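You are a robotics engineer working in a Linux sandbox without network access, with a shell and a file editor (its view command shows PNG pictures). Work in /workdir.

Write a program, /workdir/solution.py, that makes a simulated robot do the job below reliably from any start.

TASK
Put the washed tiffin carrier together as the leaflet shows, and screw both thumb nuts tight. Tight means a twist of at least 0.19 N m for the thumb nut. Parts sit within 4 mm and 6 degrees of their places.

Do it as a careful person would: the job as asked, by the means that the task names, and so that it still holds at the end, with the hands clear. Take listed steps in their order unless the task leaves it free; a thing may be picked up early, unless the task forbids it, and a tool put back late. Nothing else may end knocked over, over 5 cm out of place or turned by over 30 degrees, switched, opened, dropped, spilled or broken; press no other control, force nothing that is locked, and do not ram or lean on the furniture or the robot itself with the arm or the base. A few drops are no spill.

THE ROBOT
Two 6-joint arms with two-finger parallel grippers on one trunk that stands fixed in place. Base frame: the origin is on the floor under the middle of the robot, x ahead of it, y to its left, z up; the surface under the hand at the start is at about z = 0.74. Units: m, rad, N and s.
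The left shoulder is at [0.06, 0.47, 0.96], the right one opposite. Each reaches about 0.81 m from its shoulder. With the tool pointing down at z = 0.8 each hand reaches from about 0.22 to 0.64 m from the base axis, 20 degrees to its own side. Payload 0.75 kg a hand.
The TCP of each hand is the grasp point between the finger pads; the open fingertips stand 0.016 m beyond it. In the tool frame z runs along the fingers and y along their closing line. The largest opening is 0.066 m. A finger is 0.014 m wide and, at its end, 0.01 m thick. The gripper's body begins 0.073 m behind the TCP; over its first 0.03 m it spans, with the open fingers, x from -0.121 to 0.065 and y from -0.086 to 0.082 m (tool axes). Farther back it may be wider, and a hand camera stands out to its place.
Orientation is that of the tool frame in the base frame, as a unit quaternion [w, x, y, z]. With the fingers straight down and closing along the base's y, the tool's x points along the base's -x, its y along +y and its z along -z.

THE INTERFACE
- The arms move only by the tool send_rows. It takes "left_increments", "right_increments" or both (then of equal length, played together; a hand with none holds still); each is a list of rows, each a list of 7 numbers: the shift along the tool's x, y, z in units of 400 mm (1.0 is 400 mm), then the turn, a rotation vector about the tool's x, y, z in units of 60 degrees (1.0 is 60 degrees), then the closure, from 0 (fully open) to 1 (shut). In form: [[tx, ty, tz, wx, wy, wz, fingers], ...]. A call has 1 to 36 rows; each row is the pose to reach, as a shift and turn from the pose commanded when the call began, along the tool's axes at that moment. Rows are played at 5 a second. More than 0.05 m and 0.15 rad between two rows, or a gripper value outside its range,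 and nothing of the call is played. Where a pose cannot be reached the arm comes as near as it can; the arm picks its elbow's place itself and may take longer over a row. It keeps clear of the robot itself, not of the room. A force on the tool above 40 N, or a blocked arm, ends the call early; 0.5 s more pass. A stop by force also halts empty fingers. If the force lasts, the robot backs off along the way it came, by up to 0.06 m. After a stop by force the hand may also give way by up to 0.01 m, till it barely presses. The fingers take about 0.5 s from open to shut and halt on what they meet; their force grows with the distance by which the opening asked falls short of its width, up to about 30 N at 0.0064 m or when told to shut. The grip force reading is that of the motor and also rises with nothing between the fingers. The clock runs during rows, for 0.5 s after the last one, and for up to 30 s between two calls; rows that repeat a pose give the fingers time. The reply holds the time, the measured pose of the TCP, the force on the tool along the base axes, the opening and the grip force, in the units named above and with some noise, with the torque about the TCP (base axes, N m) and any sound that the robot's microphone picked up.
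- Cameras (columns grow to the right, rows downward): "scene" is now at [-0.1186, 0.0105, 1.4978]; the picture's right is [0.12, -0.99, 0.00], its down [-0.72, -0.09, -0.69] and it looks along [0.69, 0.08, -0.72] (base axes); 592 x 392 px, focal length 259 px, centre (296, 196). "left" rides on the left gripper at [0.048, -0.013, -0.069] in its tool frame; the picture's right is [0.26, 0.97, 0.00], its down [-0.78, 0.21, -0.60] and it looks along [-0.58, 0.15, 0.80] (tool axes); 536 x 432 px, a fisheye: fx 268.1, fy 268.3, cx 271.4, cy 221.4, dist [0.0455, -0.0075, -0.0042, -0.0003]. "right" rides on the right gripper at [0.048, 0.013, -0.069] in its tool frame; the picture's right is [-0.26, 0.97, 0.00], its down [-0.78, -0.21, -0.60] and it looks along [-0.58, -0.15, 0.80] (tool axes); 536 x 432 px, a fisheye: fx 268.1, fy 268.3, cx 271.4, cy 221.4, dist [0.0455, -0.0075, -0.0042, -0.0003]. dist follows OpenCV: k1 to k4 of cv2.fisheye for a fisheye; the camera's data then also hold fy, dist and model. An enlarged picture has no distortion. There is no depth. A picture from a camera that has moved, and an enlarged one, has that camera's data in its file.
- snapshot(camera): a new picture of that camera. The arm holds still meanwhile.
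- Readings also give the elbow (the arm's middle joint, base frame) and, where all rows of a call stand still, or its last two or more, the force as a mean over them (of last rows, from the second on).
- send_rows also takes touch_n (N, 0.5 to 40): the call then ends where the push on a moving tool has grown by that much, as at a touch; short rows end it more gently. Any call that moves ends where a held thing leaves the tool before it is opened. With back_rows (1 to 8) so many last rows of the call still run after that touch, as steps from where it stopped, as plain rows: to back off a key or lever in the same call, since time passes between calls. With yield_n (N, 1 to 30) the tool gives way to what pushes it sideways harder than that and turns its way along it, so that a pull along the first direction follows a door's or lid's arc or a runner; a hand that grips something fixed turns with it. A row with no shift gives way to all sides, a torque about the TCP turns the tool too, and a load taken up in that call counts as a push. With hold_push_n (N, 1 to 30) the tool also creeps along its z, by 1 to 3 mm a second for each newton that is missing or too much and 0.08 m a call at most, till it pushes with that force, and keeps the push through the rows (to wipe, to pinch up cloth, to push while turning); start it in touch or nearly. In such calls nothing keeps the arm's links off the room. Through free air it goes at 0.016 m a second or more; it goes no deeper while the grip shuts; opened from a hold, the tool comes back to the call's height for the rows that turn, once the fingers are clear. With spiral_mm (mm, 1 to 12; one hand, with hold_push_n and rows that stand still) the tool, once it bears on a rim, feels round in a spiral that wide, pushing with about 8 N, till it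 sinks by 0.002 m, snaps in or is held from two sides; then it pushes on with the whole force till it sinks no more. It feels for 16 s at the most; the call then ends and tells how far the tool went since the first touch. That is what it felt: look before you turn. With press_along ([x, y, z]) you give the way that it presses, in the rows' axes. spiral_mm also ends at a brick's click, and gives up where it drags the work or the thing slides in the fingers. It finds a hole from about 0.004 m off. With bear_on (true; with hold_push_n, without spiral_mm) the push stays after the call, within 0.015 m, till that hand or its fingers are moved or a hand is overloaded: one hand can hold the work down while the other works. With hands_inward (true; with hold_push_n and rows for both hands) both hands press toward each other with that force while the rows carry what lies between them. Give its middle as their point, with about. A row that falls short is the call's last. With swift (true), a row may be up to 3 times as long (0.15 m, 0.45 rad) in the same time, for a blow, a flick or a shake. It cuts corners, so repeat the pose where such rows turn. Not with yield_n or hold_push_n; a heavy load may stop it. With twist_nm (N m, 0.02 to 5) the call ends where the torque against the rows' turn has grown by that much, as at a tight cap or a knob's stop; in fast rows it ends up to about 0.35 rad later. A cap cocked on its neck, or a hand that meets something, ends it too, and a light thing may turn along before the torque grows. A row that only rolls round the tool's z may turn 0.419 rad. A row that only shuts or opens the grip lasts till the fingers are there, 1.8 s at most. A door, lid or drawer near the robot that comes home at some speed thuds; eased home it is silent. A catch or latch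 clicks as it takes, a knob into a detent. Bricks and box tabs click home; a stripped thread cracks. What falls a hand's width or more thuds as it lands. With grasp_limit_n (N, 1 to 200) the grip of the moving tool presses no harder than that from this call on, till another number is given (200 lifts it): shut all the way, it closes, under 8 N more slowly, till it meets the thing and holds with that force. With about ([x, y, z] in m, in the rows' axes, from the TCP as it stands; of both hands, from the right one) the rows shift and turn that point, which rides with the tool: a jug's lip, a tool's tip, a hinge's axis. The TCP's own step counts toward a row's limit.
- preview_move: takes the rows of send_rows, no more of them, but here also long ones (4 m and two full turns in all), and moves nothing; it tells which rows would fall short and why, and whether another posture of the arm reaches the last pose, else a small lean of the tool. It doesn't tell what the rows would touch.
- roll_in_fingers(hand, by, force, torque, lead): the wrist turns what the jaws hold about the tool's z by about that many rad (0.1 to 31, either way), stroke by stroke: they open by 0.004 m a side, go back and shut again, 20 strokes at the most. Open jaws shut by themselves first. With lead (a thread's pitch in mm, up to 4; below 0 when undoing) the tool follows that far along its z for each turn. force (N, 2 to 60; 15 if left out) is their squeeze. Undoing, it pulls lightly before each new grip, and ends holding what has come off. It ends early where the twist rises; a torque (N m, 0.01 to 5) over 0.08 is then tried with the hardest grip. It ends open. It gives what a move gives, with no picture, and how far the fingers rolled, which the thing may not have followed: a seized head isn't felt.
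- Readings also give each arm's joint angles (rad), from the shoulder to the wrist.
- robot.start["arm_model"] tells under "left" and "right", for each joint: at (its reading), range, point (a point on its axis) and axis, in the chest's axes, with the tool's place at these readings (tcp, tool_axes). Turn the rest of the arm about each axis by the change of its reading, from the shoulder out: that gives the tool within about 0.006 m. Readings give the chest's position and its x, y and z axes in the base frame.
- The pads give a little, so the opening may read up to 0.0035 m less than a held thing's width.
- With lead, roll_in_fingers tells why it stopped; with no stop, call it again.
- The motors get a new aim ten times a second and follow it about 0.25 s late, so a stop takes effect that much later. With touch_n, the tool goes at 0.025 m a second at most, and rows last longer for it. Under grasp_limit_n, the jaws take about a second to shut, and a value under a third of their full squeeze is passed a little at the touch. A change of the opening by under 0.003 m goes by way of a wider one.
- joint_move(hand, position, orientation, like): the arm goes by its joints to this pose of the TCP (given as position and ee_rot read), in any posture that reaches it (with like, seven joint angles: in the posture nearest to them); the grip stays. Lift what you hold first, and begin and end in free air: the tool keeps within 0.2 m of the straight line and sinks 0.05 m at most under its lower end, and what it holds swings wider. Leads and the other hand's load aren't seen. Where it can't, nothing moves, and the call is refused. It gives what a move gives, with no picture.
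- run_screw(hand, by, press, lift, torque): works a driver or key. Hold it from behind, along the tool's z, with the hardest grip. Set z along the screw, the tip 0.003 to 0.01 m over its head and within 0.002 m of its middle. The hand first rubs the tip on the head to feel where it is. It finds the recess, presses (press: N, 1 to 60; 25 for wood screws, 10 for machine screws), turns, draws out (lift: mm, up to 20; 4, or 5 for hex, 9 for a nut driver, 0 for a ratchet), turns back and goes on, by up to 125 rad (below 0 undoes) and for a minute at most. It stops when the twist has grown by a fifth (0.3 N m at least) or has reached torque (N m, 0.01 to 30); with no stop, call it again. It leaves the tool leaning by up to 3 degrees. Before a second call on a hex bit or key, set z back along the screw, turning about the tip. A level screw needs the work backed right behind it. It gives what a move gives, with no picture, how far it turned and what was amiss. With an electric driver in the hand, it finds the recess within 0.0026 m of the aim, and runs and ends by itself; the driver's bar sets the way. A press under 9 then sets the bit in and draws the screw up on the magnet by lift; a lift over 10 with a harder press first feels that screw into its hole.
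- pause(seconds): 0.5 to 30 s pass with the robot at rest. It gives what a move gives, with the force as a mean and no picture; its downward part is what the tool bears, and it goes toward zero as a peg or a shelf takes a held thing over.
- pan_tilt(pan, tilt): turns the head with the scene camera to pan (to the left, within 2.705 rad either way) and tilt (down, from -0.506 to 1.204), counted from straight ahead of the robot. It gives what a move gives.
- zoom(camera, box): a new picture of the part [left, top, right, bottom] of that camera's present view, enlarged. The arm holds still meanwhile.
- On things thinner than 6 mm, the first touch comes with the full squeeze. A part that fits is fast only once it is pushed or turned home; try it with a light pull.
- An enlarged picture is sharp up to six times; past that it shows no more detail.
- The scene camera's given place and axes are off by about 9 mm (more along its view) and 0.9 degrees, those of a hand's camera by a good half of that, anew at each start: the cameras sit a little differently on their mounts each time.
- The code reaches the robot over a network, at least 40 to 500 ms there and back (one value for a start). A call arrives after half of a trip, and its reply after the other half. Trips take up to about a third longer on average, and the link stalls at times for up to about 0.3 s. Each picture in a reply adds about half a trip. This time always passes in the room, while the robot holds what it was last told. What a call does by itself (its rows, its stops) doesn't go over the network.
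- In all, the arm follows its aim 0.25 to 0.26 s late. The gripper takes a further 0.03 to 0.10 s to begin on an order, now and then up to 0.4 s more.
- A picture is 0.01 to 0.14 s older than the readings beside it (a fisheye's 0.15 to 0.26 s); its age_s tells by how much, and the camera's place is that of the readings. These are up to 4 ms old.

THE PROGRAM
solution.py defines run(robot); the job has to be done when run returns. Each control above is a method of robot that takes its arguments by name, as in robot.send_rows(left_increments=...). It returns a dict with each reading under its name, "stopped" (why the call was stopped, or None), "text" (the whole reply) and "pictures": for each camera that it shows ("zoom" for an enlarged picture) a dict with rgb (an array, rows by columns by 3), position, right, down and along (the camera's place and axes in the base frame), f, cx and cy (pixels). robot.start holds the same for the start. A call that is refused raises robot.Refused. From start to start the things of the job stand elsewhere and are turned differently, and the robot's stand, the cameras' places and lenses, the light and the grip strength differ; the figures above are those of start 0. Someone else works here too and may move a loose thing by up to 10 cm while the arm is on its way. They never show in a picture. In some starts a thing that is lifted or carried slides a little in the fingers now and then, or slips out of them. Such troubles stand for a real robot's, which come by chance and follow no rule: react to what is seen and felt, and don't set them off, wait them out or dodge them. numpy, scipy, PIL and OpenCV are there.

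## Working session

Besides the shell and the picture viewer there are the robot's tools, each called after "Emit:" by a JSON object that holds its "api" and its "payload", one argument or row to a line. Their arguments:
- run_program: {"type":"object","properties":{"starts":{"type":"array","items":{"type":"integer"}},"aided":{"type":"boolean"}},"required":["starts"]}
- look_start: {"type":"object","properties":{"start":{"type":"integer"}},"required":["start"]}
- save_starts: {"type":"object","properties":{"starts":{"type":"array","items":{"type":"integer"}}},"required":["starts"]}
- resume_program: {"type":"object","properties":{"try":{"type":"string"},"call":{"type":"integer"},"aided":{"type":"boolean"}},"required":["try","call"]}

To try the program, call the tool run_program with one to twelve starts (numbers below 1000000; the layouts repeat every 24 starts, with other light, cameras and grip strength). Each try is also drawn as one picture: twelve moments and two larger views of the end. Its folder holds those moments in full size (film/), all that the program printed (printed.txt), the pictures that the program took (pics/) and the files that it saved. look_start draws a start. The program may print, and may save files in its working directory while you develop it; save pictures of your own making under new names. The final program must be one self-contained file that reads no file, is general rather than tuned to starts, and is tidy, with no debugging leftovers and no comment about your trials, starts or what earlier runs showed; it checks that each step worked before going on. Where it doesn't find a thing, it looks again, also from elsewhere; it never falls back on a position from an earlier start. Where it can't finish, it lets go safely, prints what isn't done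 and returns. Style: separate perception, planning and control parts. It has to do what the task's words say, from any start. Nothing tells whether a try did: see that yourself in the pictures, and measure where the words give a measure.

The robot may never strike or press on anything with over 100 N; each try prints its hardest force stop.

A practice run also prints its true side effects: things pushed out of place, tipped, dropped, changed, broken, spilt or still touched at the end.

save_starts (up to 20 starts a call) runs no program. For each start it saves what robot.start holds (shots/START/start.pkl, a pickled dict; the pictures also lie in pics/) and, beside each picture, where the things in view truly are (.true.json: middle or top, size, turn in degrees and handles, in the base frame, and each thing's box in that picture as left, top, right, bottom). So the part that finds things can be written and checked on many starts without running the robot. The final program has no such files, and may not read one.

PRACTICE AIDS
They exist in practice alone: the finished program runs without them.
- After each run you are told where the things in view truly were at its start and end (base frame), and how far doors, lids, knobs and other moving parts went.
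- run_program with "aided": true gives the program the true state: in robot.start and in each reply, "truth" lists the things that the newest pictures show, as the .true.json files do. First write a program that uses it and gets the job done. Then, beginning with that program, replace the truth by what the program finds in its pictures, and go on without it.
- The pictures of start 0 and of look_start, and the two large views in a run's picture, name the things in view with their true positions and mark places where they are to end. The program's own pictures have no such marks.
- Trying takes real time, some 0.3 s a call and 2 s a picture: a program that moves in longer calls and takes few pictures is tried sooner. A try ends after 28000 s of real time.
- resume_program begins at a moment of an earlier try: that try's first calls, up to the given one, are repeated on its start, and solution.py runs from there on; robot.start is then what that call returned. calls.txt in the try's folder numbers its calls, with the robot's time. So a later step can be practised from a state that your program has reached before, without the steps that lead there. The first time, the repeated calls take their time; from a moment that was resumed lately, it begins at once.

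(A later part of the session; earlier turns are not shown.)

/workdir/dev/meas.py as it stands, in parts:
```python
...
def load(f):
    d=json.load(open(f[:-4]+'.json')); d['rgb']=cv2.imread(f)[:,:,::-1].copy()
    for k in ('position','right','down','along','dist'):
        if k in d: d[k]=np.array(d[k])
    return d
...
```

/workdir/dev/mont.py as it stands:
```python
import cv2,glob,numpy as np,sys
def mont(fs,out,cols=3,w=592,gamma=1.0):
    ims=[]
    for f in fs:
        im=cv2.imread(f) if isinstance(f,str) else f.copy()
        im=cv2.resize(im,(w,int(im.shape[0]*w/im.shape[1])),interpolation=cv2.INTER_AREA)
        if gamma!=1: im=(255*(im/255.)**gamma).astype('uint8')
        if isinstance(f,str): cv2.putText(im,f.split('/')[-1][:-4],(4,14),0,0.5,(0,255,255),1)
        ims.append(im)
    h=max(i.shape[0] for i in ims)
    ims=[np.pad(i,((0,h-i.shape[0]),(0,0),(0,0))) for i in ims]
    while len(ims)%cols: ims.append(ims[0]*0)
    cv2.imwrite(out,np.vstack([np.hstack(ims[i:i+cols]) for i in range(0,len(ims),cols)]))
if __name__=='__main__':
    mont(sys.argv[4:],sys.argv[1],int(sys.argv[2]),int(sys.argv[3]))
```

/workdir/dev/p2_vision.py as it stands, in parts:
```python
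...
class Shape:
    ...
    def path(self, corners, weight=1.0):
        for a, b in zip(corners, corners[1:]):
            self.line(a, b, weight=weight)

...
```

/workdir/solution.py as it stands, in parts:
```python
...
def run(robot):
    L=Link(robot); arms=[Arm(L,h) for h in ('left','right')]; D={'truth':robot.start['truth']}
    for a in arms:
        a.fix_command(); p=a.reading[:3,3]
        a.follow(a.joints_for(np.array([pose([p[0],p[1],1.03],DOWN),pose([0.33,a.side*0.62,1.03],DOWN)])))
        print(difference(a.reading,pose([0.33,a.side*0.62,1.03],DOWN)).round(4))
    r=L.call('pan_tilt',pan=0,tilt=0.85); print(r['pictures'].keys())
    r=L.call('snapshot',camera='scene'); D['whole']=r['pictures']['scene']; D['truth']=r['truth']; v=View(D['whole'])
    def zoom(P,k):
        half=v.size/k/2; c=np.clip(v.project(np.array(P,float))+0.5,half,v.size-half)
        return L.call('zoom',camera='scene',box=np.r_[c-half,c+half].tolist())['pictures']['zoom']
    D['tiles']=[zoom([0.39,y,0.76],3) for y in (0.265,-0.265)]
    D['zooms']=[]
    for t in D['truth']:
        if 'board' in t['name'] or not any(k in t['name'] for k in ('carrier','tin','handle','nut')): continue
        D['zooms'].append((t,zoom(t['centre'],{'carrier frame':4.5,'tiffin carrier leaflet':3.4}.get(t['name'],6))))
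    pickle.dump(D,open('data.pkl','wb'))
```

Emit:
{"api": "run_program", "payload": {
  "starts": [0,1,2,3,4,5,6,7,8,9,10,11],
  "aided": true
}}

```text
start 0: the program ran to its end; ended at 18 s after 16 calls; force stops 0; side effects: none; picture: runs/012_start0/film.png
truly, at the start (base frame, m): carrier frame middle [0.379, 0.065, 0.841], turned -90.0 degrees; food tin middle [0.56, -0.151, 0.777], turned 89.0 degrees; food tin middle [0.264, 0.29, 0.777], turned -68.0 degrees; food tin middle [0.539, 0.342, 0.777], turned 63.0 degrees; tin lid middle [0.274, -0.193, 0.766], turned 95.0 degrees; carrying handle middle [0.524, 0.065, 0.786], turned -87.0 degrees; thumb nut middle [0.248, -0.093, 0.758], turned 86.0 degrees; thumb nut middle [0.22, 0.145, 0.758], turned -110.0 degrees; brown draining board middle [0.399, 0.065, 0.745], turned -90.0 degrees; tiffin carrier leaflet middle [0.767, 0.111, 0.873], turned -87.0 degrees
truly, at the end (base frame, m): carrier frame middle [0.379, 0.065, 0.841], turned -90.0 degrees; food tin middle [0.56, -0.151, 0.777], turned 89.0 degrees; food tin middle [0.264, 0.29, 0.777], turned -68.0 degrees; food tin middle [0.539, 0.342, 0.777], turned 63.0 degrees; tin lid middle [0.274, -0.193, 0.766], turned 95.0 degrees; carrying handle middle [0.524, 0.065, 0.786], turned -87.0 degrees; thumb nut middle [0.248, -0.093, 0.758], turned 86.0 degrees; thumb nut middle [0.22, 0.145, 0.758], turned -110.0 degrees
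[ 0.0004 -0.0001 -0.0007 -0.002   0.      0.002 ]
[ 0.0012  0.0001  0.0003 -0.002  -0.004  -0.002 ]
dict_keys([])

start 1: the program ran to its end; ended at 22 s after 16 calls; force stops 0; side effects: none; picture: runs/012_start1/film.png
truly, at the start (base frame, m): carrier frame middle [0.385, -0.06, 0.841], turned -90.0 degrees; food tin middle [0.548, -0.351, 0.777], turned -116.0 degrees; food tin middle [0.32, 0.148, 0.777], turned -96.0 degrees; food tin middle [0.515, 0.242, 0.777], turned 51.0 degrees; tin lid middle [0.292, -0.308, 0.766], turned 146.0 degrees; carrying handle middle [0.519, -0.126, 0.786], turned -75.0 degrees; thumb nut middle [0.305, -0.19, 0.758], turned -81.0 degrees; thumb nut middle [0.426, -0.186, 0.758], turned -25.0 degrees; brown draining board middle [0.405, -0.06, 0.745], turned -90.0 degrees; tiffin carrier leaflet middle [0.747, -0.008, 0.873], turned -91.0 degrees
truly, at the end (base frame, m): carrier frame middle [0.385, -0.06, 0.841], turned -90.0 degrees; food tin middle [0.548, -0.351, 0.777], turned -116.0 degrees; food tin middle [0.32, 0.148, 0.777], turned -96.0 degrees; food tin middle [0.515, 0.242, 0.777], turned 51.0 degrees; tin lid middle [0.292, -0.308, 0.766], turned 146.0 degrees; carrying handle middle [0.519, -0.126, 0.786], turned -75.0 degrees; thumb nut middle [0.305, -0.19, 0.758], turned -81.0 degrees; thumb nut middle [0.426, -0.186, 0.758], turned -25.0 degrees; steamer pot middle [0.322, 0.934, 0.827], turned -123.0 degrees
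[ 0.0014  0.0002 -0.0004 -0.002  -0.004   0.004 ]
[ 0.0002 -0.0004  0.0009  0.002  -0.004   0.    ]
dict_keys([])

start 2: the program ran to its end; ended at 18 s after 16 calls; force stops 0; side effects: none; picture: runs/012_start2/film.png
truly, at the start (base frame, m): carrier frame middle [0.355, 0.081, 0.841], turned 99.0 degrees; food tin middle [0.548, -0.174, 0.777], turned -95.0 degrees; food tin middle [0.281, 0.306, 0.777], turned 99.0 degrees; food tin middle [0.522, 0.313, 0.777], turned -47.0 degrees; tin lid middle [0.297, -0.147, 0.766], turned -143.0 degrees; carrying handle middle [0.524, 0.091, 0.786], turned -87.0 degrees; thumb nut middle [0.608, 0.123, 0.748], turned -135.0 degrees; thumb nut middle [0.201, 0.108, 0.752], turned 129.0 degrees; brown draining board middle [0.399, 0.092, 0.745], turned -90.0 degrees
truly, at the end (base frame, m): carrier frame middle [0.355, 0.081, 0.841], turned 99.0 degrees; food tin middle [0.548, -0.174, 0.777], turned -95.0 degrees; food tin middle [0.281, 0.306, 0.777], turned 99.0 degrees; food tin middle [0.522, 0.313, 0.777], turned -47.0 degrees; tin lid middle [0.297, -0.147, 0.766], turned -143.0 degrees; carrying handle middle [0.524, 0.091, 0.786], turned -87.0 degrees; thumb nut middle [0.608, 0.123, 0.748], turned -135.0 degrees; thumb nut middle [0.201, 0.108, 0.752], turned 129.0 degrees
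[ 0.0005  0.0007 -0.0001  0.     -0.002   0.002 ]
[ 0.0004 -0.0001  0.0009  0.002  -0.006   0.    ]
dict_keys([])

start 3: the program ran to its end; ended at 15 s after 16 calls; force stops 0; side effects: none; picture: runs/012_start3/film.png
truly, at the start (base frame, m): carrier frame middle [0.423, 0.004, 0.841], turned -89.0 degrees; food tin middle [0.553, -0.311, 0.777], turned -38.0 degrees; food tin middle [0.322, 0.197, 0.777], turned -75.0 degrees; food tin middle [0.551, 0.254, 0.777], turned 91.0 degrees; tin lid middle [0.353, -0.25, 0.766], turned 70.0 degrees; carrying handle middle [0.579, 0.048, 0.786], turned -81.0 degrees; thumb nut middle [0.328, -0.109, 0.758], turned 78.0 degrees; thumb nut middle [0.525, -0.03, 0.758], turned -171.0 degrees; brown draining board middle [0.443, 0.005, 0.745], turned -89.0 degrees; tiffin carrier leaflet middle [0.767, 0.048, 0.873], turned -90.0 degrees
truly, at the end (base frame, m): carrier frame middle [0.423, 0.004, 0.841], turned -89.0 degrees; food tin middle [0.553, -0.311, 0.777], turned -38.0 degrees; food tin middle [0.322, 0.197, 0.777], turned -75.0 degrees; food tin middle [0.551, 0.254, 0.777], turned 91.0 degrees; tin lid middle [0.353, -0.25, 0.766], turned 70.0 degrees; carrying handle middle [0.579, 0.048, 0.786], turned -81.0 degrees; thumb nut middle [0.328, -0.109, 0.758], turned 78.0 degrees; thumb nut middle [0.525, -0.03, 0.758], turned -171.0 degrees; steamer pot middle [0.372, 0.984, 0.827], turned -123.0 degrees
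[ 0.0011  0.0012 -0.0002  0.004  -0.002   0.004 ]
[ 0.001  -0.0001  0.0007 -0.002  -0.002  -0.004 ]
dict_keys([])

start 4: the program ran to its end; ended at 18 s after 16 calls; force stops 0; side effects: none; picture: runs/012_start4/film.png
truly, at the start (base frame, m): carrier frame middle [0.487, -0.124, 0.841], turned -89.0 degrees; food tin middle [0.627, -0.388, 0.777], turned 77.0 degrees; food tin middle [0.399, 0.178, 0.777], turned -23.0 degrees; food tin middle [0.594, 0.098, 0.777], turned -84.0 degrees; tin lid middle [0.447, -0.412, 0.766], turned -121.0 degrees; carrying handle middle [0.607, -0.098, 0.786], turned 89.0 degrees; thumb nut middle [0.328, -0.131, 0.758], turned -168.0 degrees; thumb nut middle [0.315, 0.02, 0.752], turned 177.0 degrees; brown draining board middle [0.507, -0.124, 0.745], turned -89.0 degrees
truly, at the end (base frame, m): carrier frame middle [0.487, -0.124, 0.841], turned -89.0 degrees; food tin middle [0.627, -0.388, 0.777], turned 77.0 degrees; food tin middle [0.399, 0.178, 0.777], turned -23.0 degrees; food tin middle [0.594, 0.098, 0.777], turned -84.0 degrees; tin lid middle [0.447, -0.412, 0.766], turned -121.0 degrees; carrying handle middle [0.607, -0.098, 0.786], turned 89.0 degrees; thumb nut middle [0.328, -0.131, 0.758], turned -168.0 degrees; thumb nut middle [0.315, 0.02, 0.752], turned 177.0 degrees; steamer pot middle [0.422, 0.834, 0.827], turned -123.0 degrees; deep pan middle [0.045, 0.838, 0.837], turned -90.0 degrees; stock pot middle [0.046, 0.83, 0.84], turned -116.0 degrees
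[ 0.0013  0.0006  0.      0.002  -0.004   0.    ]
[ 0.0007  0.     -0.0004 -0.002  -0.002  -0.002 ]
dict_keys([])

start 5: the program ran to its end; ended at 14 s after 16 calls; force stops 0; side effects: none; picture: runs/012_start5/film.png
truly, at the start (base frame, m): carrier frame middle [0.438, -0.077, 0.841], turned -90.0 degrees; food tin middle [0.62, -0.331, 0.777], turned 85.0 degrees; food tin middle [0.33, 0.192, 0.777], turned -53.0 degrees; food tin middle [0.566, 0.137, 0.777], turned 52.0 degrees; tin lid middle [0.336, -0.309, 0.766], turned -136.0 degrees; carrying handle middle [0.604, -0.097, 0.786], turned 64.0 degrees; thumb nut middle [0.256, -0.13, 0.748], turned -15.0 degrees; thumb nut middle [0.362, 0.056, 0.758], turned -158.0 degrees; brown draining board middle [0.458, -0.077, 0.745], turned -90.0 degrees
truly, at the end (base frame, m): carrier frame middle [0.438, -0.077, 0.841], turned -90.0 degrees; food tin middle [0.62, -0.331, 0.777], turned 85.0 degrees; food tin middle [0.33, 0.192, 0.777], turned -53.0 degrees; food tin middle [0.566, 0.137, 0.777], turned 52.0 degrees; tin lid middle [0.336, -0.309, 0.766], turned -136.0 degrees; carrying handle middle [0.604, -0.097, 0.786], turned 64.0 degrees; thumb nut middle [0.256, -0.13, 0.748], turned -15.0 degrees; thumb nut middle [0.362, 0.056, 0.758], turned -158.0 degrees; steamer pot middle [0.372, 0.934, 0.827], turned -123.0 degrees
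[ 0.0005  0.0002  0.0005  0.     -0.002   0.006 ]
[ 0.001  -0.0008 -0.0007  0.004  -0.002   0.002 ]
dict_keys([])

start 6: the program ran to its end; ended at 14 s after 16 calls; force stops 0; side effects: none; picture: runs/012_start6/film.png
truly, at the start (base frame, m): carrier frame middle [0.498, -0.1, 0.841], turned 98.0 degrees; food tin middle [0.684, -0.397, 0.777], turned -113.0 degrees; food tin middle [0.452, 0.154, 0.777], turned 168.0 degrees; food tin middle [0.677, 0.134, 0.777], turned 59.0 degrees; tin lid middle [0.505, -0.346, 0.766], turned 179.0 degrees; carrying handle middle [0.658, -0.097, 0.786], turned 113.0 degrees; thumb nut middle [0.365, -0.251, 0.748], turned 99.0 degrees; thumb nut middle [0.387, -0.325, 0.758], turned -106.0 degrees; brown draining board middle [0.555, -0.155, 0.745], turned -87.0 degrees
truly, at the end (base frame, m): carrier frame middle [0.498, -0.1, 0.841], turned 98.0 degrees; food tin middle [0.684, -0.397, 0.777], turned -113.0 degrees; food tin middle [0.452, 0.154, 0.777], turned 168.0 degrees; food tin middle [0.677, 0.134, 0.777], turned 59.0 degrees; tin lid middle [0.505, -0.346, 0.766], turned 179.0 degrees; carrying handle middle [0.658, -0.097, 0.786], turned 113.0 degrees; thumb nut middle [0.365, -0.251, 0.748], turned 99.0 degrees; thumb nut middle [0.387, -0.325, 0.758], turned -106.0 degrees; steamer pot middle [0.472, 0.834, 0.827], turned -123.0 degrees; deep pan middle [0.095, 0.838, 0.837], turned -90.0 degrees; stock pot middle [0.096, 0.83, 0.84], turned -116.0 degrees
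[ 0.0013  0.0001  0.0003 -0.004  -0.004   0.004 ]
[ 0.0007  0.0002  0.0001 -0.002   0.      0.002 ]
dict_keys([])

start 7: the program ran to its end; ended at 20 s after 16 calls; force stops 0; side effects: none; picture: runs/012_start7/film.png
truly, at the start (base frame, m): carrier frame middle [0.453, 0.048, 0.841], turned -177.0 degrees; food tin middle [0.566, -0.197, 0.777], turned -154.0 degrees; food tin middle [0.405, 0.261, 0.777], turned -82.0 degrees; food tin middle [0.603, 0.191, 0.777], turned 179.0 degrees; tin lid middle [0.375, -0.213, 0.766], turned -91.0 degrees; carrying handle middle [0.516, -0.058, 0.786], turned -176.0 degrees; thumb nut middle [0.265, 0.079, 0.748], turned -168.0 degrees; thumb nut middle [0.279, -0.237, 0.758], turned -35.0 degrees; brown draining board middle [0.458, 0.006, 0.745], turned -91.0 degrees
truly, at the end (base frame, m): carrier frame middle [0.453, 0.048, 0.841], turned -177.0 degrees; food tin middle [0.566, -0.197, 0.777], turned -154.0 degrees; food tin middle [0.405, 0.261, 0.777], turned -82.0 degrees; food tin middle [0.603, 0.191, 0.777], turned 179.0 degrees; tin lid middle [0.375, -0.213, 0.766], turned -91.0 degrees; carrying handle middle [0.516, -0.058, 0.786], turned -176.0 degrees; thumb nut middle [0.265, 0.079, 0.748], turned -168.0 degrees; thumb nut middle [0.279, -0.237, 0.758], turned -35.0 degrees
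[-0.0012 -0.0003 -0.0007  0.     -0.002   0.002 ]
[ 0.0013  0.0009 -0.0005  0.002   0.     -0.002 ]
dict_keys([])

start 8: the program ran to its end; ended at 16 s after 16 calls; force stops 0; side effects: none; picture: runs/012_start8/film.png
truly, at the start (base frame, m): carrier frame middle [0.432, 0.003, 0.841], turned 89.0 degrees; food tin middle [0.598, -0.249, 0.777], turned 108.0 degrees; food tin middle [0.353, 0.261, 0.777], turned 93.0 degrees; food tin middle [0.588, 0.238, 0.777], turned 108.0 degrees; tin lid middle [0.406, -0.293, 0.766], turned -140.0 degrees; carrying handle middle [0.607, -0.012, 0.786], turned -76.0 degrees; thumb nut middle [0.262, 0.001, 0.748], turned 71.0 degrees; thumb nut middle [0.287, -0.265, 0.758], turned -110.0 degrees; brown draining board middle [0.459, -0.044, 0.745], turned -89.0 degrees
truly, at the end (base frame, m): carrier frame middle [0.432, 0.003, 0.841], turned 89.0 degrees; food tin middle [0.598, -0.249, 0.777], turned 108.0 degrees; food tin middle [0.353, 0.261, 0.777], turned 93.0 degrees; food tin middle [0.588, 0.238, 0.777], turned 108.0 degrees; tin lid middle [0.406, -0.293, 0.766], turned -140.0 degrees; carrying handle middle [0.607, -0.012, 0.786], turned -76.0 degrees; thumb nut middle [0.262, 0.001, 0.748], turned 71.0 degrees; thumb nut middle [0.287, -0.265, 0.758], turned -110.0 degrees; steamer pot middle [0.372, 0.934, 0.827], turned -123.0 degrees
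[ 0.0007  0.0001 -0.0006  0.      0.      0.    ]
[-0.0006  0.0007 -0.0005  0.      0.      0.002 ]
dict_keys([])

start 9: the program ran to its end; ended at 14 s after 16 calls; force stops 0; side effects: none; picture: runs/012_start9/film.png
truly, at the start (base frame, m): carrier frame middle [0.438, -0.133, 0.841], turned 4.0 degrees; food tin middle [0.559, -0.411, 0.777], turned 41.0 degrees; food tin middle [0.35, 0.13, 0.777], turned -126.0 degrees; food tin middle [0.535, 0.043, 0.777], turned -83.0 degrees; tin lid middle [0.342, -0.426, 0.766], turned -68.0 degrees; carrying handle middle [0.577, -0.176, 0.786], turned -85.0 degrees; thumb nut middle [0.32, -0.264, 0.758], turned -137.0 degrees; thumb nut middle [0.313, -0.196, 0.758], turned 138.0 degrees; brown draining board middle [0.452, -0.18, 0.745], turned -88.0 degrees
truly, at the end (base frame, m): carrier frame middle [0.438, -0.133, 0.841], turned 4.0 degrees; food tin middle [0.559, -0.411, 0.777], turned 41.0 degrees; food tin middle [0.35, 0.13, 0.777], turned -126.0 degrees; food tin middle [0.535, 0.043, 0.777], turned -83.0 degrees; tin lid middle [0.342, -0.426, 0.766], turned -68.0 degrees; carrying handle middle [0.577, -0.176, 0.786], turned -85.0 degrees; thumb nut middle [0.32, -0.264, 0.758], turned -137.0 degrees; thumb nut middle [0.313, -0.196, 0.758], turned 138.0 degrees; steamer pot middle [0.372, 0.834, 0.827], turned -123.0 degrees
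[ 0.0029  0.0003  0.0008  0.004  -0.006  -0.002 ]
[ 0.002   0.001  -0.0018 -0.002   0.002   0.    ]
dict_keys([])

start 10: the program ran to its end; ended at 18 s after 16 calls; force stops 0; side effects: none; picture: runs/012_start10/film.png
truly, at the start (base frame, m): carrier frame middle [0.386, -0.126, 0.841], turned -90.0 degrees; food tin middle [0.525, -0.385, 0.777], turned -7.0 degrees; food tin middle [0.331, 0.178, 0.777], turned 102.0 degrees; food tin middle [0.538, 0.122, 0.777], turned -166.0 degrees; tin lid middle [0.319, -0.389, 0.766], turned -97.0 degrees; carrying handle middle [0.549, -0.104, 0.786], turned -3.0 degrees; thumb nut middle [0.349, -0.278, 0.758], turned 49.0 degrees; thumb nut middle [0.215, -0.277, 0.752], turned 61.0 degrees; brown draining board middle [0.406, -0.126, 0.745], turned -90.0 degrees
truly, at the end (base frame, m): carrier frame middle [0.386, -0.126, 0.841], turned -90.0 degrees; food tin middle [0.525, -0.385, 0.777], turned -7.0 degrees; food tin middle [0.331, 0.178, 0.777], turned 102.0 degrees; food tin middle [0.538, 0.122, 0.777], turned -166.0 degrees; tin lid middle [0.319, -0.389, 0.766], turned -97.0 degrees; carrying handle middle [0.549, -0.104, 0.786], turned -3.0 degrees; thumb nut middle [0.349, -0.278, 0.758], turned 49.0 degrees; thumb nut middle [0.215, -0.277, 0.752], turned 61.0 degrees; steamer pot middle [0.322, 0.884, 0.827], turned -123.0 degrees
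[ 0.0013 -0.0005 -0.0005  0.     -0.002   0.    ]
[ 0.0017  0.0011 -0.0006  0.002   0.      0.002 ]
dict_keys([])

start 11: the program ran to its end; ended at 20 s after 16 calls; force stops 0; side effects: none; picture: runs/012_start11/film.png
truly, at the start (base frame, m): carrier frame middle [0.372, -0.053, 0.841], turned -91.0 degrees; food tin middle [0.522, -0.344, 0.777], turned -58.0 degrees; food tin middle [0.298, 0.15, 0.777], turned 138.0 degrees; food tin middle [0.499, 0.166, 0.777], turned -109.0 degrees; tin lid middle [0.284, -0.277, 0.766], turned 36.0 degrees; carrying handle middle [0.48, -0.173, 0.786], turned -174.0 degrees; thumb nut middle [0.606, -0.06, 0.748], turned 14.0 degrees; thumb nut middle [0.196, -0.163, 0.753], turned 90.0 degrees; brown draining board middle [0.392, -0.053, 0.745], turned -91.0 degrees; tiffin carrier leaflet middle [0.744, 0.023, 0.873], turned -90.0 degrees
truly, at the end (base frame, m): carrier frame middle [0.372, -0.053, 0.841], turned -91.0 degrees; food tin middle [0.522, -0.344, 0.777], turned -58.0 degrees; food tin middle [0.298, 0.15, 0.777], turned 138.0 degrees; food tin middle [0.499, 0.166, 0.777], turned -109.0 degrees; tin lid middle [0.284, -0.277, 0.766], turned 36.0 degrees; carrying handle middle [0.48, -0.173, 0.786], turned -174.0 degrees; thumb nut middle [0.606, -0.06, 0.748], turned 14.0 degrees; thumb nut middle [0.196, -0.163, 0.753], turned 90.0 degrees; steamer pot middle [0.322, 0.934, 0.827], turned -123.0 degrees
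[ 0.0006  0.0005 -0.0005 -0.002  -0.002   0.    ]
[ 0.0013 -0.0004  0.0002  0.002  -0.002   0.    ]
dict_keys([])
```

```bash
cd /workdir
sed -i '/print(/d' solution.py; sed -i "s/    r=L.call('snapshot',camera='scene'); D/    L.call('pan_tilt',pan=0,tilt=0.85); r=L.call('snapshot',camera='scene'); D/" solution.py; tail -14 solution.py | head -6
```

```text
    L=Link(robot); arms=[Arm(L,h) for h in ('left','right')]; D={'truth':robot.start['truth']}
    for a in arms:
        a.fix_command(); p=a.reading[:3,3]
        a.follow(a.joints_for(np.array([pose([p[0],p[1],1.03],DOWN),pose([0.33,a.side*0.62,1.03],DOWN)])))
    L.call('pan_tilt',pan=0,tilt=0.85); r=L.call('snapshot',camera='scene'); D['whole']=r['pictures']['scene']; D['truth']=r['truth']; v=View(D['whole'])
    def zoom(P,k):
```

Emit:
{"api": "run_program", "payload": {
  "starts": [12,13,14,15,16,17,18,19,20,21,22,23],
  "aided": true
}}

```text
start 12: the program ran to its end; ended at 20 s after 16 calls; force stops 0; side effects: none; picture: runs/013_start12/film.png
truly, at the start (base frame, m): carrier frame middle [0.421, -0.17, 0.841], turned -90.0 degrees; food tin middle [0.575, -0.439, 0.777], turned 91.0 degrees; food tin middle [0.358, 0.133, 0.777], turned -111.0 degrees; food tin middle [0.546, 0.144, 0.777], turned 105.0 degrees; tin lid middle [0.383, -0.482, 0.766], turned 1.0 degrees; carrying handle middle [0.597, -0.064, 0.786], turned -128.0 degrees; thumb nut middle [0.528, -0.273, 0.758], turned 76.0 degrees; thumb nut middle [0.266, -0.271, 0.758], turned 49.0 degrees; brown draining board middle [0.441, -0.17, 0.745], turned -90.0 degrees
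truly, at the end (base frame, m): carrier frame middle [0.421, -0.17, 0.841], turned -90.0 degrees; food tin middle [0.575, -0.439, 0.777], turned 91.0 degrees; food tin middle [0.358, 0.133, 0.777], turned -111.0 degrees; food tin middle [0.546, 0.144, 0.777], turned 105.0 degrees; tin lid middle [0.383, -0.482, 0.766], turned 1.0 degrees; carrying handle middle [0.597, -0.064, 0.786], turned -128.0 degrees; thumb nut middle [0.528, -0.273, 0.758], turned 76.0 degrees; thumb nut middle [0.266, -0.271, 0.758], turned 49.0 degrees; steamer pot middle [0.372, 0.834, 0.827], turned -123.0 degrees; deep pan middle [-0.005, 0.838, 0.837], turned -90.0 degrees; stock pot middle [-0.004, 0.83, 0.84], turned -116.0 degrees

start 13: the program ran to its end; ended at 16 s after 16 calls; force stops 0; side effects: none; picture: runs/013_start13/film.png
truly, at the start (base frame, m): carrier frame middle [0.414, -0.025, 0.841], turned -114.0 degrees; food tin middle [0.521, -0.251, 0.777], turned 169.0 degrees; food tin middle [0.305, 0.286, 0.777], turned -61.0 degrees; food tin middle [0.532, 0.286, 0.777], turned 123.0 degrees; tin lid middle [0.316, -0.313, 0.766], turned 52.0 degrees; carrying handle middle [0.577, -0.047, 0.786], turned 74.0 degrees; thumb nut middle [0.477, 0.147, 0.758], turned -177.0 degrees; thumb nut middle [0.209, -0.12, 0.751], turned 98.0 degrees; brown draining board middle [0.4, -0.025, 0.745], turned -90.0 degrees
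truly, at the end (base frame, m): carrier frame middle [0.414, -0.025, 0.841], turned -114.0 degrees; food tin middle [0.521, -0.251, 0.777], turned 169.0 degrees; food tin middle [0.305, 0.286, 0.777], turned -61.0 degrees; food tin middle [0.532, 0.286, 0.777], turned 123.0 degrees; tin lid middle [0.316, -0.313, 0.766], turned 52.0 degrees; carrying handle middle [0.577, -0.047, 0.786], turned 74.0 degrees; thumb nut middle [0.477, 0.147, 0.758], turned -177.0 degrees; thumb nut middle [0.209, -0.12, 0.751], turned 98.0 degrees; steamer pot middle [0.322, 0.934, 0.827], turned -123.0 degrees

start 14: the program ran to its end; ended at 18 s after 16 calls; force stops 0; side effects: none; picture: runs/013_start14/film.png
truly, at the start (base frame, m): carrier frame middle [0.452, -0.013, 0.841], turned -103.0 degrees; food tin middle [0.566, -0.256, 0.777], turned -2.0 degrees; food tin middle [0.334, 0.337, 0.777], turned -168.0 degrees; food tin middle [0.555, 0.266, 0.777], turned -96.0 degrees; tin lid middle [0.361, -0.24, 0.766], turned -108.0 degrees; carrying handle middle [0.607, 0.065, 0.786], turned 60.0 degrees; thumb nut middle [0.264, 0.033, 0.75], turned 59.0 degrees; thumb nut middle [0.335, -0.063, 0.758], turned -97.0 degrees; brown draining board middle [0.456, 0.062, 0.745], turned -90.0 degrees; tiffin carrier leaflet middle [0.793, -0.071, 0.873], turned -92.0 degrees
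truly, at the end (base frame, m): carrier frame middle [0.452, -0.013, 0.841], turned -103.0 degrees; food tin middle [0.566, -0.256, 0.777], turned -2.0 degrees; food tin middle [0.334, 0.337, 0.777], turned -168.0 degrees; food tin middle [0.555, 0.266, 0.777], turned -96.0 degrees; tin lid middle [0.361, -0.24, 0.766], turned -108.0 degrees; carrying handle middle [0.607, 0.065, 0.786], turned 60.0 degrees; thumb nut middle [0.264, 0.033, 0.75], turned 59.0 degrees; thumb nut middle [0.335, -0.063, 0.758], turned -97.0 degrees

start 15: the program ran to its end; ended at 15 s after 16 calls; force stops 0; side effects: none; picture: runs/013_start15/film.png
truly, at the start (base frame, m): carrier frame middle [0.37, -0.108, 0.841], turned 167.0 degrees; food tin middle [0.544, -0.355, 0.777], turned 119.0 degrees; food tin middle [0.284, 0.195, 0.777], turned 127.0 degrees; food tin middle [0.52, 0.227, 0.777], turned -160.0 degrees; tin lid middle [0.324, -0.372, 0.766], turned -69.0 degrees; carrying handle middle [0.636, -0.121, 0.752], turned -82.0 degrees; thumb nut middle [0.224, -0.109, 0.758], turned 180.0 degrees; thumb nut middle [0.523, -0.221, 0.758], turned 148.0 degrees; brown draining board middle [0.401, -0.052, 0.745], turned -88.0 degrees
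truly, at the end (base frame, m): carrier frame middle [0.37, -0.108, 0.841], turned 167.0 degrees; food tin middle [0.544, -0.355, 0.777], turned 119.0 degrees; food tin middle [0.284, 0.195, 0.777], turned 127.0 degrees; food tin middle [0.52, 0.227, 0.777], turned -160.0 degrees; tin lid middle [0.324, -0.372, 0.766], turned -69.0 degrees; carrying handle middle [0.636, -0.121, 0.752], turned -82.0 degrees; thumb nut middle [0.224, -0.109, 0.758], turned 180.0 degrees; thumb nut middle [0.523, -0.221, 0.758], turned 148.0 degrees; steamer pot middle [0.322, 0.984, 0.827], turned -123.0 degrees

start 16: the program ran to its end; ended at 15 s after 16 calls; force stops 0; side effects: none; picture: runs/013_start16/film.png
truly, at the start (base frame, m): carrier frame middle [0.505, -0.036, 0.841], turned 0.0 degrees; food tin middle [0.586, -0.262, 0.777], turned -122.0 degrees; food tin middle [0.324, 0.319, 0.777], turned 54.0 degrees; food tin middle [0.554, 0.35, 0.777], turned 84.0 degrees; tin lid middle [0.31, -0.137, 0.766], turned 174.0 degrees; carrying handle middle [0.653, 0.111, 0.776], turned -93.0 degrees; thumb nut middle [0.265, 0.104, 0.751], turned -82.0 degrees; thumb nut middle [0.327, 0.167, 0.758], turned 163.0 degrees; brown draining board middle [0.455, 0.04, 0.745], turned -90.0 degrees
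truly, at the end (base frame, m): carrier frame middle [0.505, -0.036, 0.841], turned 0.0 degrees; food tin middle [0.586, -0.262, 0.777], turned -122.0 degrees; food tin middle [0.324, 0.319, 0.777], turned 54.0 degrees; food tin middle [0.554, 0.35, 0.777], turned 84.0 degrees; tin lid middle [0.31, -0.137, 0.766], turned 174.0 degrees; carrying handle middle [0.653, 0.111, 0.776], turned -93.0 degrees; thumb nut middle [0.265, 0.104, 0.751], turned -82.0 degrees; thumb nut middle [0.327, 0.167, 0.758], turned 163.0 degrees

start 17: the program ran to its end; ended at 15 s after 16 calls; force stops 0; side effects: none; picture: runs/013_start17/film.png
truly, at the start (base frame, m): carrier frame middle [0.382, 0.037, 0.841], turned -90.0 degrees; food tin middle [0.558, -0.191, 0.777], turned -101.0 degrees; food tin middle [0.294, 0.342, 0.777], turned 177.0 degrees; food tin middle [0.488, 0.324, 0.777], turned -59.0 degrees; tin lid middle [0.294, -0.201, 0.766], turned -5.0 degrees; carrying handle middle [0.541, 0.045, 0.786], turned -54.0 degrees; thumb nut middle [0.473, 0.161, 0.758], turned 66.0 degrees; thumb nut middle [0.212, -0.058, 0.751], turned 38.0 degrees; brown draining board middle [0.402, 0.037, 0.745], turned -90.0 degrees
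truly, at the end (base frame, m): carrier frame middle [0.382, 0.037, 0.841], turned -90.0 degrees; food tin middle [0.558, -0.191, 0.777], turned -101.0 degrees; food tin middle [0.294, 0.342, 0.777], turned 177.0 degrees; food tin middle [0.488, 0.324, 0.777], turned -59.0 degrees; tin lid middle [0.294, -0.201, 0.766], turned -5.0 degrees; carrying handle middle [0.541, 0.045, 0.786], turned -54.0 degrees; thumb nut middle [0.473, 0.161, 0.758], turned 66.0 degrees; thumb nut middle [0.212, -0.058, 0.751], turned 38.0 degrees

start 18: the program ran to its end; ended at 17 s after 16 calls; force stops 0; side effects: none; picture: runs/013_start18/film.png
truly, at the start (base frame, m): carrier frame middle [0.382, -0.12, 0.841], turned -91.0 degrees; food tin middle [0.52, -0.337, 0.777], turned 66.0 degrees; food tin middle [0.284, 0.14, 0.777], turned -132.0 degrees; food tin middle [0.516, 0.094, 0.777], turned -173.0 degrees; tin lid middle [0.315, -0.38, 0.766], turned -87.0 degrees; carrying handle middle [0.51, -0.088, 0.786], turned -93.0 degrees; thumb nut middle [0.234, -0.239, 0.758], turned -109.0 degrees; thumb nut middle [0.253, -0.158, 0.758], turned -124.0 degrees; steamer pot middle [0.322, 0.884, 0.827], turned -123.0 degrees; brown draining board middle [0.402, -0.12, 0.745], turned -91.0 degrees
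truly, at the end (base frame, m): carrier frame middle [0.382, -0.12, 0.841], turned -91.0 degrees; food tin middle [0.52, -0.337, 0.777], turned 66.0 degrees; food tin middle [0.284, 0.14, 0.777], turned -132.0 degrees; food tin middle [0.516, 0.094, 0.777], turned -173.0 degrees; tin lid middle [0.315, -0.38, 0.766], turned -87.0 degrees; carrying handle middle [0.51, -0.088, 0.786], turned -93.0 degrees; thumb nut middle [0.234, -0.239, 0.758], turned -109.0 degrees; thumb nut middle [0.253, -0.158, 0.758], turned -124.0 degrees; steamer pot middle [0.322, 0.884, 0.827], turned -123.0 degrees

start 19: the program ran to its end; ended at 13 s after 16 calls; force stops 0; side effects: none; picture: runs/013_start19/film.png
truly, at the start (base frame, m): carrier frame middle [0.425, 0.018, 0.841], turned -90.0 degrees; food tin middle [0.536, -0.297, 0.777], turned -77.0 degrees; food tin middle [0.321, 0.308, 0.777], turned -99.0 degrees; food tin middle [0.571, 0.246, 0.777], turned -145.0 degrees; tin lid middle [0.355, -0.263, 0.766], turned -11.0 degrees; carrying handle middle [0.599, -0.002, 0.786], turned -143.0 degrees; thumb nut middle [0.29, 0.127, 0.758], turned 159.0 degrees; thumb nut middle [0.29, -0.001, 0.758], turned 88.0 degrees; brown draining board middle [0.445, 0.018, 0.745], turned -90.0 degrees
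truly, at the end (base frame, m): carrier frame middle [0.425, 0.018, 0.841], turned -90.0 degrees; food tin middle [0.536, -0.297, 0.777], turned -77.0 degrees; food tin middle [0.321, 0.308, 0.777], turned -99.0 degrees; food tin middle [0.571, 0.246, 0.777], turned -145.0 degrees; tin lid middle [0.355, -0.263, 0.766], turned -11.0 degrees; carrying handle middle [0.599, -0.002, 0.786], turned -143.0 degrees; thumb nut middle [0.29, 0.127, 0.758], turned 159.0 degrees; thumb nut middle [0.29, -0.001, 0.758], turned 88.0 degrees

start 20: the program ran to its end; ended at 15 s after 16 calls; force stops 0; side effects: none; picture: runs/013_start20/film.png
truly, at the start (base frame, m): carrier frame middle [0.375, 0.018, 0.841], turned -91.0 degrees; food tin middle [0.514, -0.194, 0.777], turned 114.0 degrees; food tin middle [0.294, 0.261, 0.777], turned 73.0 degrees; food tin middle [0.554, 0.227, 0.777], turned -98.0 degrees; tin lid middle [0.312, -0.201, 0.766], turned -91.0 degrees; carrying handle middle [0.565, 0.027, 0.786], turned -92.0 degrees; thumb nut middle [0.235, 0.045, 0.758], turned 124.0 degrees; thumb nut middle [0.219, -0.221, 0.758], turned -62.0 degrees; brown draining board middle [0.395, 0.018, 0.745], turned -91.0 degrees
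truly, at the end (base frame, m): carrier frame middle [0.375, 0.018, 0.841], turned -91.0 degrees; food tin middle [0.514, -0.194, 0.777], turned 114.0 degrees; food tin middle [0.294, 0.261, 0.777], turned 73.0 degrees; food tin middle [0.554, 0.227, 0.777], turned -98.0 degrees; tin lid middle [0.312, -0.201, 0.766], turned -91.0 degrees; carrying handle middle [0.565, 0.027, 0.786], turned -92.0 degrees; thumb nut middle [0.235, 0.045, 0.758], turned 124.0 degrees; thumb nut middle [0.219, -0.221, 0.758], turned -62.0 degrees; steamer pot middle [0.322, 0.984, 0.827], turned -123.0 degrees

start 21: the program ran to its end; ended at 19 s after 16 calls; force stops 0; side effects: none; picture: runs/013_start21/film.png
truly, at the start (base frame, m): carrier frame middle [0.435, -0.01, 0.841], turned -90.0 degrees; food tin middle [0.545, -0.277, 0.777], turned -68.0 degrees; food tin middle [0.367, 0.29, 0.777], turned -118.0 degrees; food tin middle [0.597, 0.17, 0.777], turned 167.0 degrees; tin lid middle [0.329, -0.258, 0.766], turned 115.0 degrees; carrying handle middle [0.58, -0.01, 0.786], turned -87.0 degrees; thumb nut middle [0.255, -0.087, 0.748], turned 94.0 degrees; thumb nut middle [0.262, 0.014, 0.749], turned 59.0 degrees; brown draining board middle [0.455, -0.01, 0.745], turned -90.0 degrees
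truly, at the end (base frame, m): carrier frame middle [0.435, -0.01, 0.841], turned -90.0 degrees; food tin middle [0.545, -0.277, 0.777], turned -68.0 degrees; food tin middle [0.367, 0.29, 0.777], turned -118.0 degrees; food tin middle [0.597, 0.17, 0.777], turned 167.0 degrees; tin lid middle [0.329, -0.258, 0.766], turned 115.0 degrees; carrying handle middle [0.58, -0.01, 0.786], turned -87.0 degrees; thumb nut middle [0.255, -0.087, 0.748], turned 94.0 degrees; thumb nut middle [0.262, 0.014, 0.749], turned 59.0 degrees; steamer pot middle [0.372, 0.984, 0.827], turned -123.0 degrees

start 22: the program ran to its end; ended at 15 s after 16 calls; force stops 0; side effects: none; picture: runs/013_start22/film.png
truly, at the start (base frame, m): carrier frame middle [0.427, 0.023, 0.841], turned -91.0 degrees; food tin middle [0.578, -0.266, 0.777], turned 114.0 degrees; food tin middle [0.353, 0.338, 0.777], turned -14.0 degrees; food tin middle [0.593, 0.236, 0.777], turned -6.0 degrees; tin lid middle [0.372, -0.276, 0.766], turned -2.0 degrees; carrying handle middle [0.588, 0.063, 0.786], turned 81.0 degrees; thumb nut middle [0.269, -0.099, 0.758], turned -135.0 degrees; thumb nut middle [0.509, -0.093, 0.758], turned 142.0 degrees; brown draining board middle [0.447, 0.022, 0.745], turned -91.0 degrees; tiffin carrier leaflet middle [0.805, 0.156, 0.873], turned -89.0 degrees
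truly, at the end (base frame, m): carrier frame middle [0.427, 0.023, 0.841], turned -91.0 degrees; food tin middle [0.578, -0.266, 0.777], turned 114.0 degrees; food tin middle [0.353, 0.338, 0.777], turned -14.0 degrees; food tin middle [0.593, 0.236, 0.777], turned -6.0 degrees; tin lid middle [0.372, -0.276, 0.766], turned -2.0 degrees; carrying handle middle [0.588, 0.063, 0.786], turned 81.0 degrees; thumb nut middle [0.269, -0.099, 0.758], turned -135.0 degrees; thumb nut middle [0.509, -0.093, 0.758], turned 142.0 degrees

start 23: the program ran to its end; ended at 16 s after 16 calls; force stops 0; side effects: none; picture: runs/013_start23/film.png
truly, at the start (base frame, m): carrier frame middle [0.366, -0.175, 0.841], turned 0.0 degrees; food tin middle [0.524, -0.404, 0.777], turned -49.0 degrees; food tin middle [0.296, 0.175, 0.777], turned -97.0 degrees; food tin middle [0.564, 0.078, 0.777], turned 100.0 degrees; tin lid middle [0.313, -0.394, 0.766], turned -112.0 degrees; carrying handle middle [0.637, -0.136, 0.752], turned -87.0 degrees; thumb nut middle [0.24, -0.126, 0.758], turned -134.0 degrees; thumb nut middle [0.216, -0.27, 0.748], turned 143.0 degrees; brown draining board middle [0.409, -0.118, 0.745], turned -87.0 degrees; tiffin carrier leaflet middle [0.771, -0.025, 0.873], turned -88.0 degrees
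truly, at the end (base frame, m): carrier frame middle [0.366, -0.175, 0.841], turned 0.0 degrees; food tin middle [0.524, -0.404, 0.777], turned -49.0 degrees; food tin middle [0.296, 0.175, 0.777], turned -97.0 degrees; food tin middle [0.564, 0.078, 0.777], turned 100.0 degrees; tin lid middle [0.313, -0.394, 0.766], turned -112.0 degrees; carrying handle middle [0.637, -0.136, 0.752], turned -87.0 degrees; thumb nut middle [0.24, -0.126, 0.758], turned -134.0 degrees; thumb nut middle [0.216, -0.27, 0.748], turned 143.0 degrees; steamer pot middle [0.322, 0.884, 0.827], turned -123.0 degrees
```

```bash
cd /workdir; cat > tmp/m.py <<'EOF'
import sys,pickle,glob; sys.path.insert(0,'dev')
from mont import *
def D(s): return pickle.load(open(glob.glob(f'runs/01[23]_start{s}/data.pkl')[0],'rb'))
ims=[]
for s in (11,6,23,16):
    d=D(s); ims+=[p['rgb'][:,:,::-1] for p in [d['whole']]+d['tiles']]
mont(ims,'tmp/a.png',3,560)
EOF
python3 tmp/m.py
```

```text
(no output)
```

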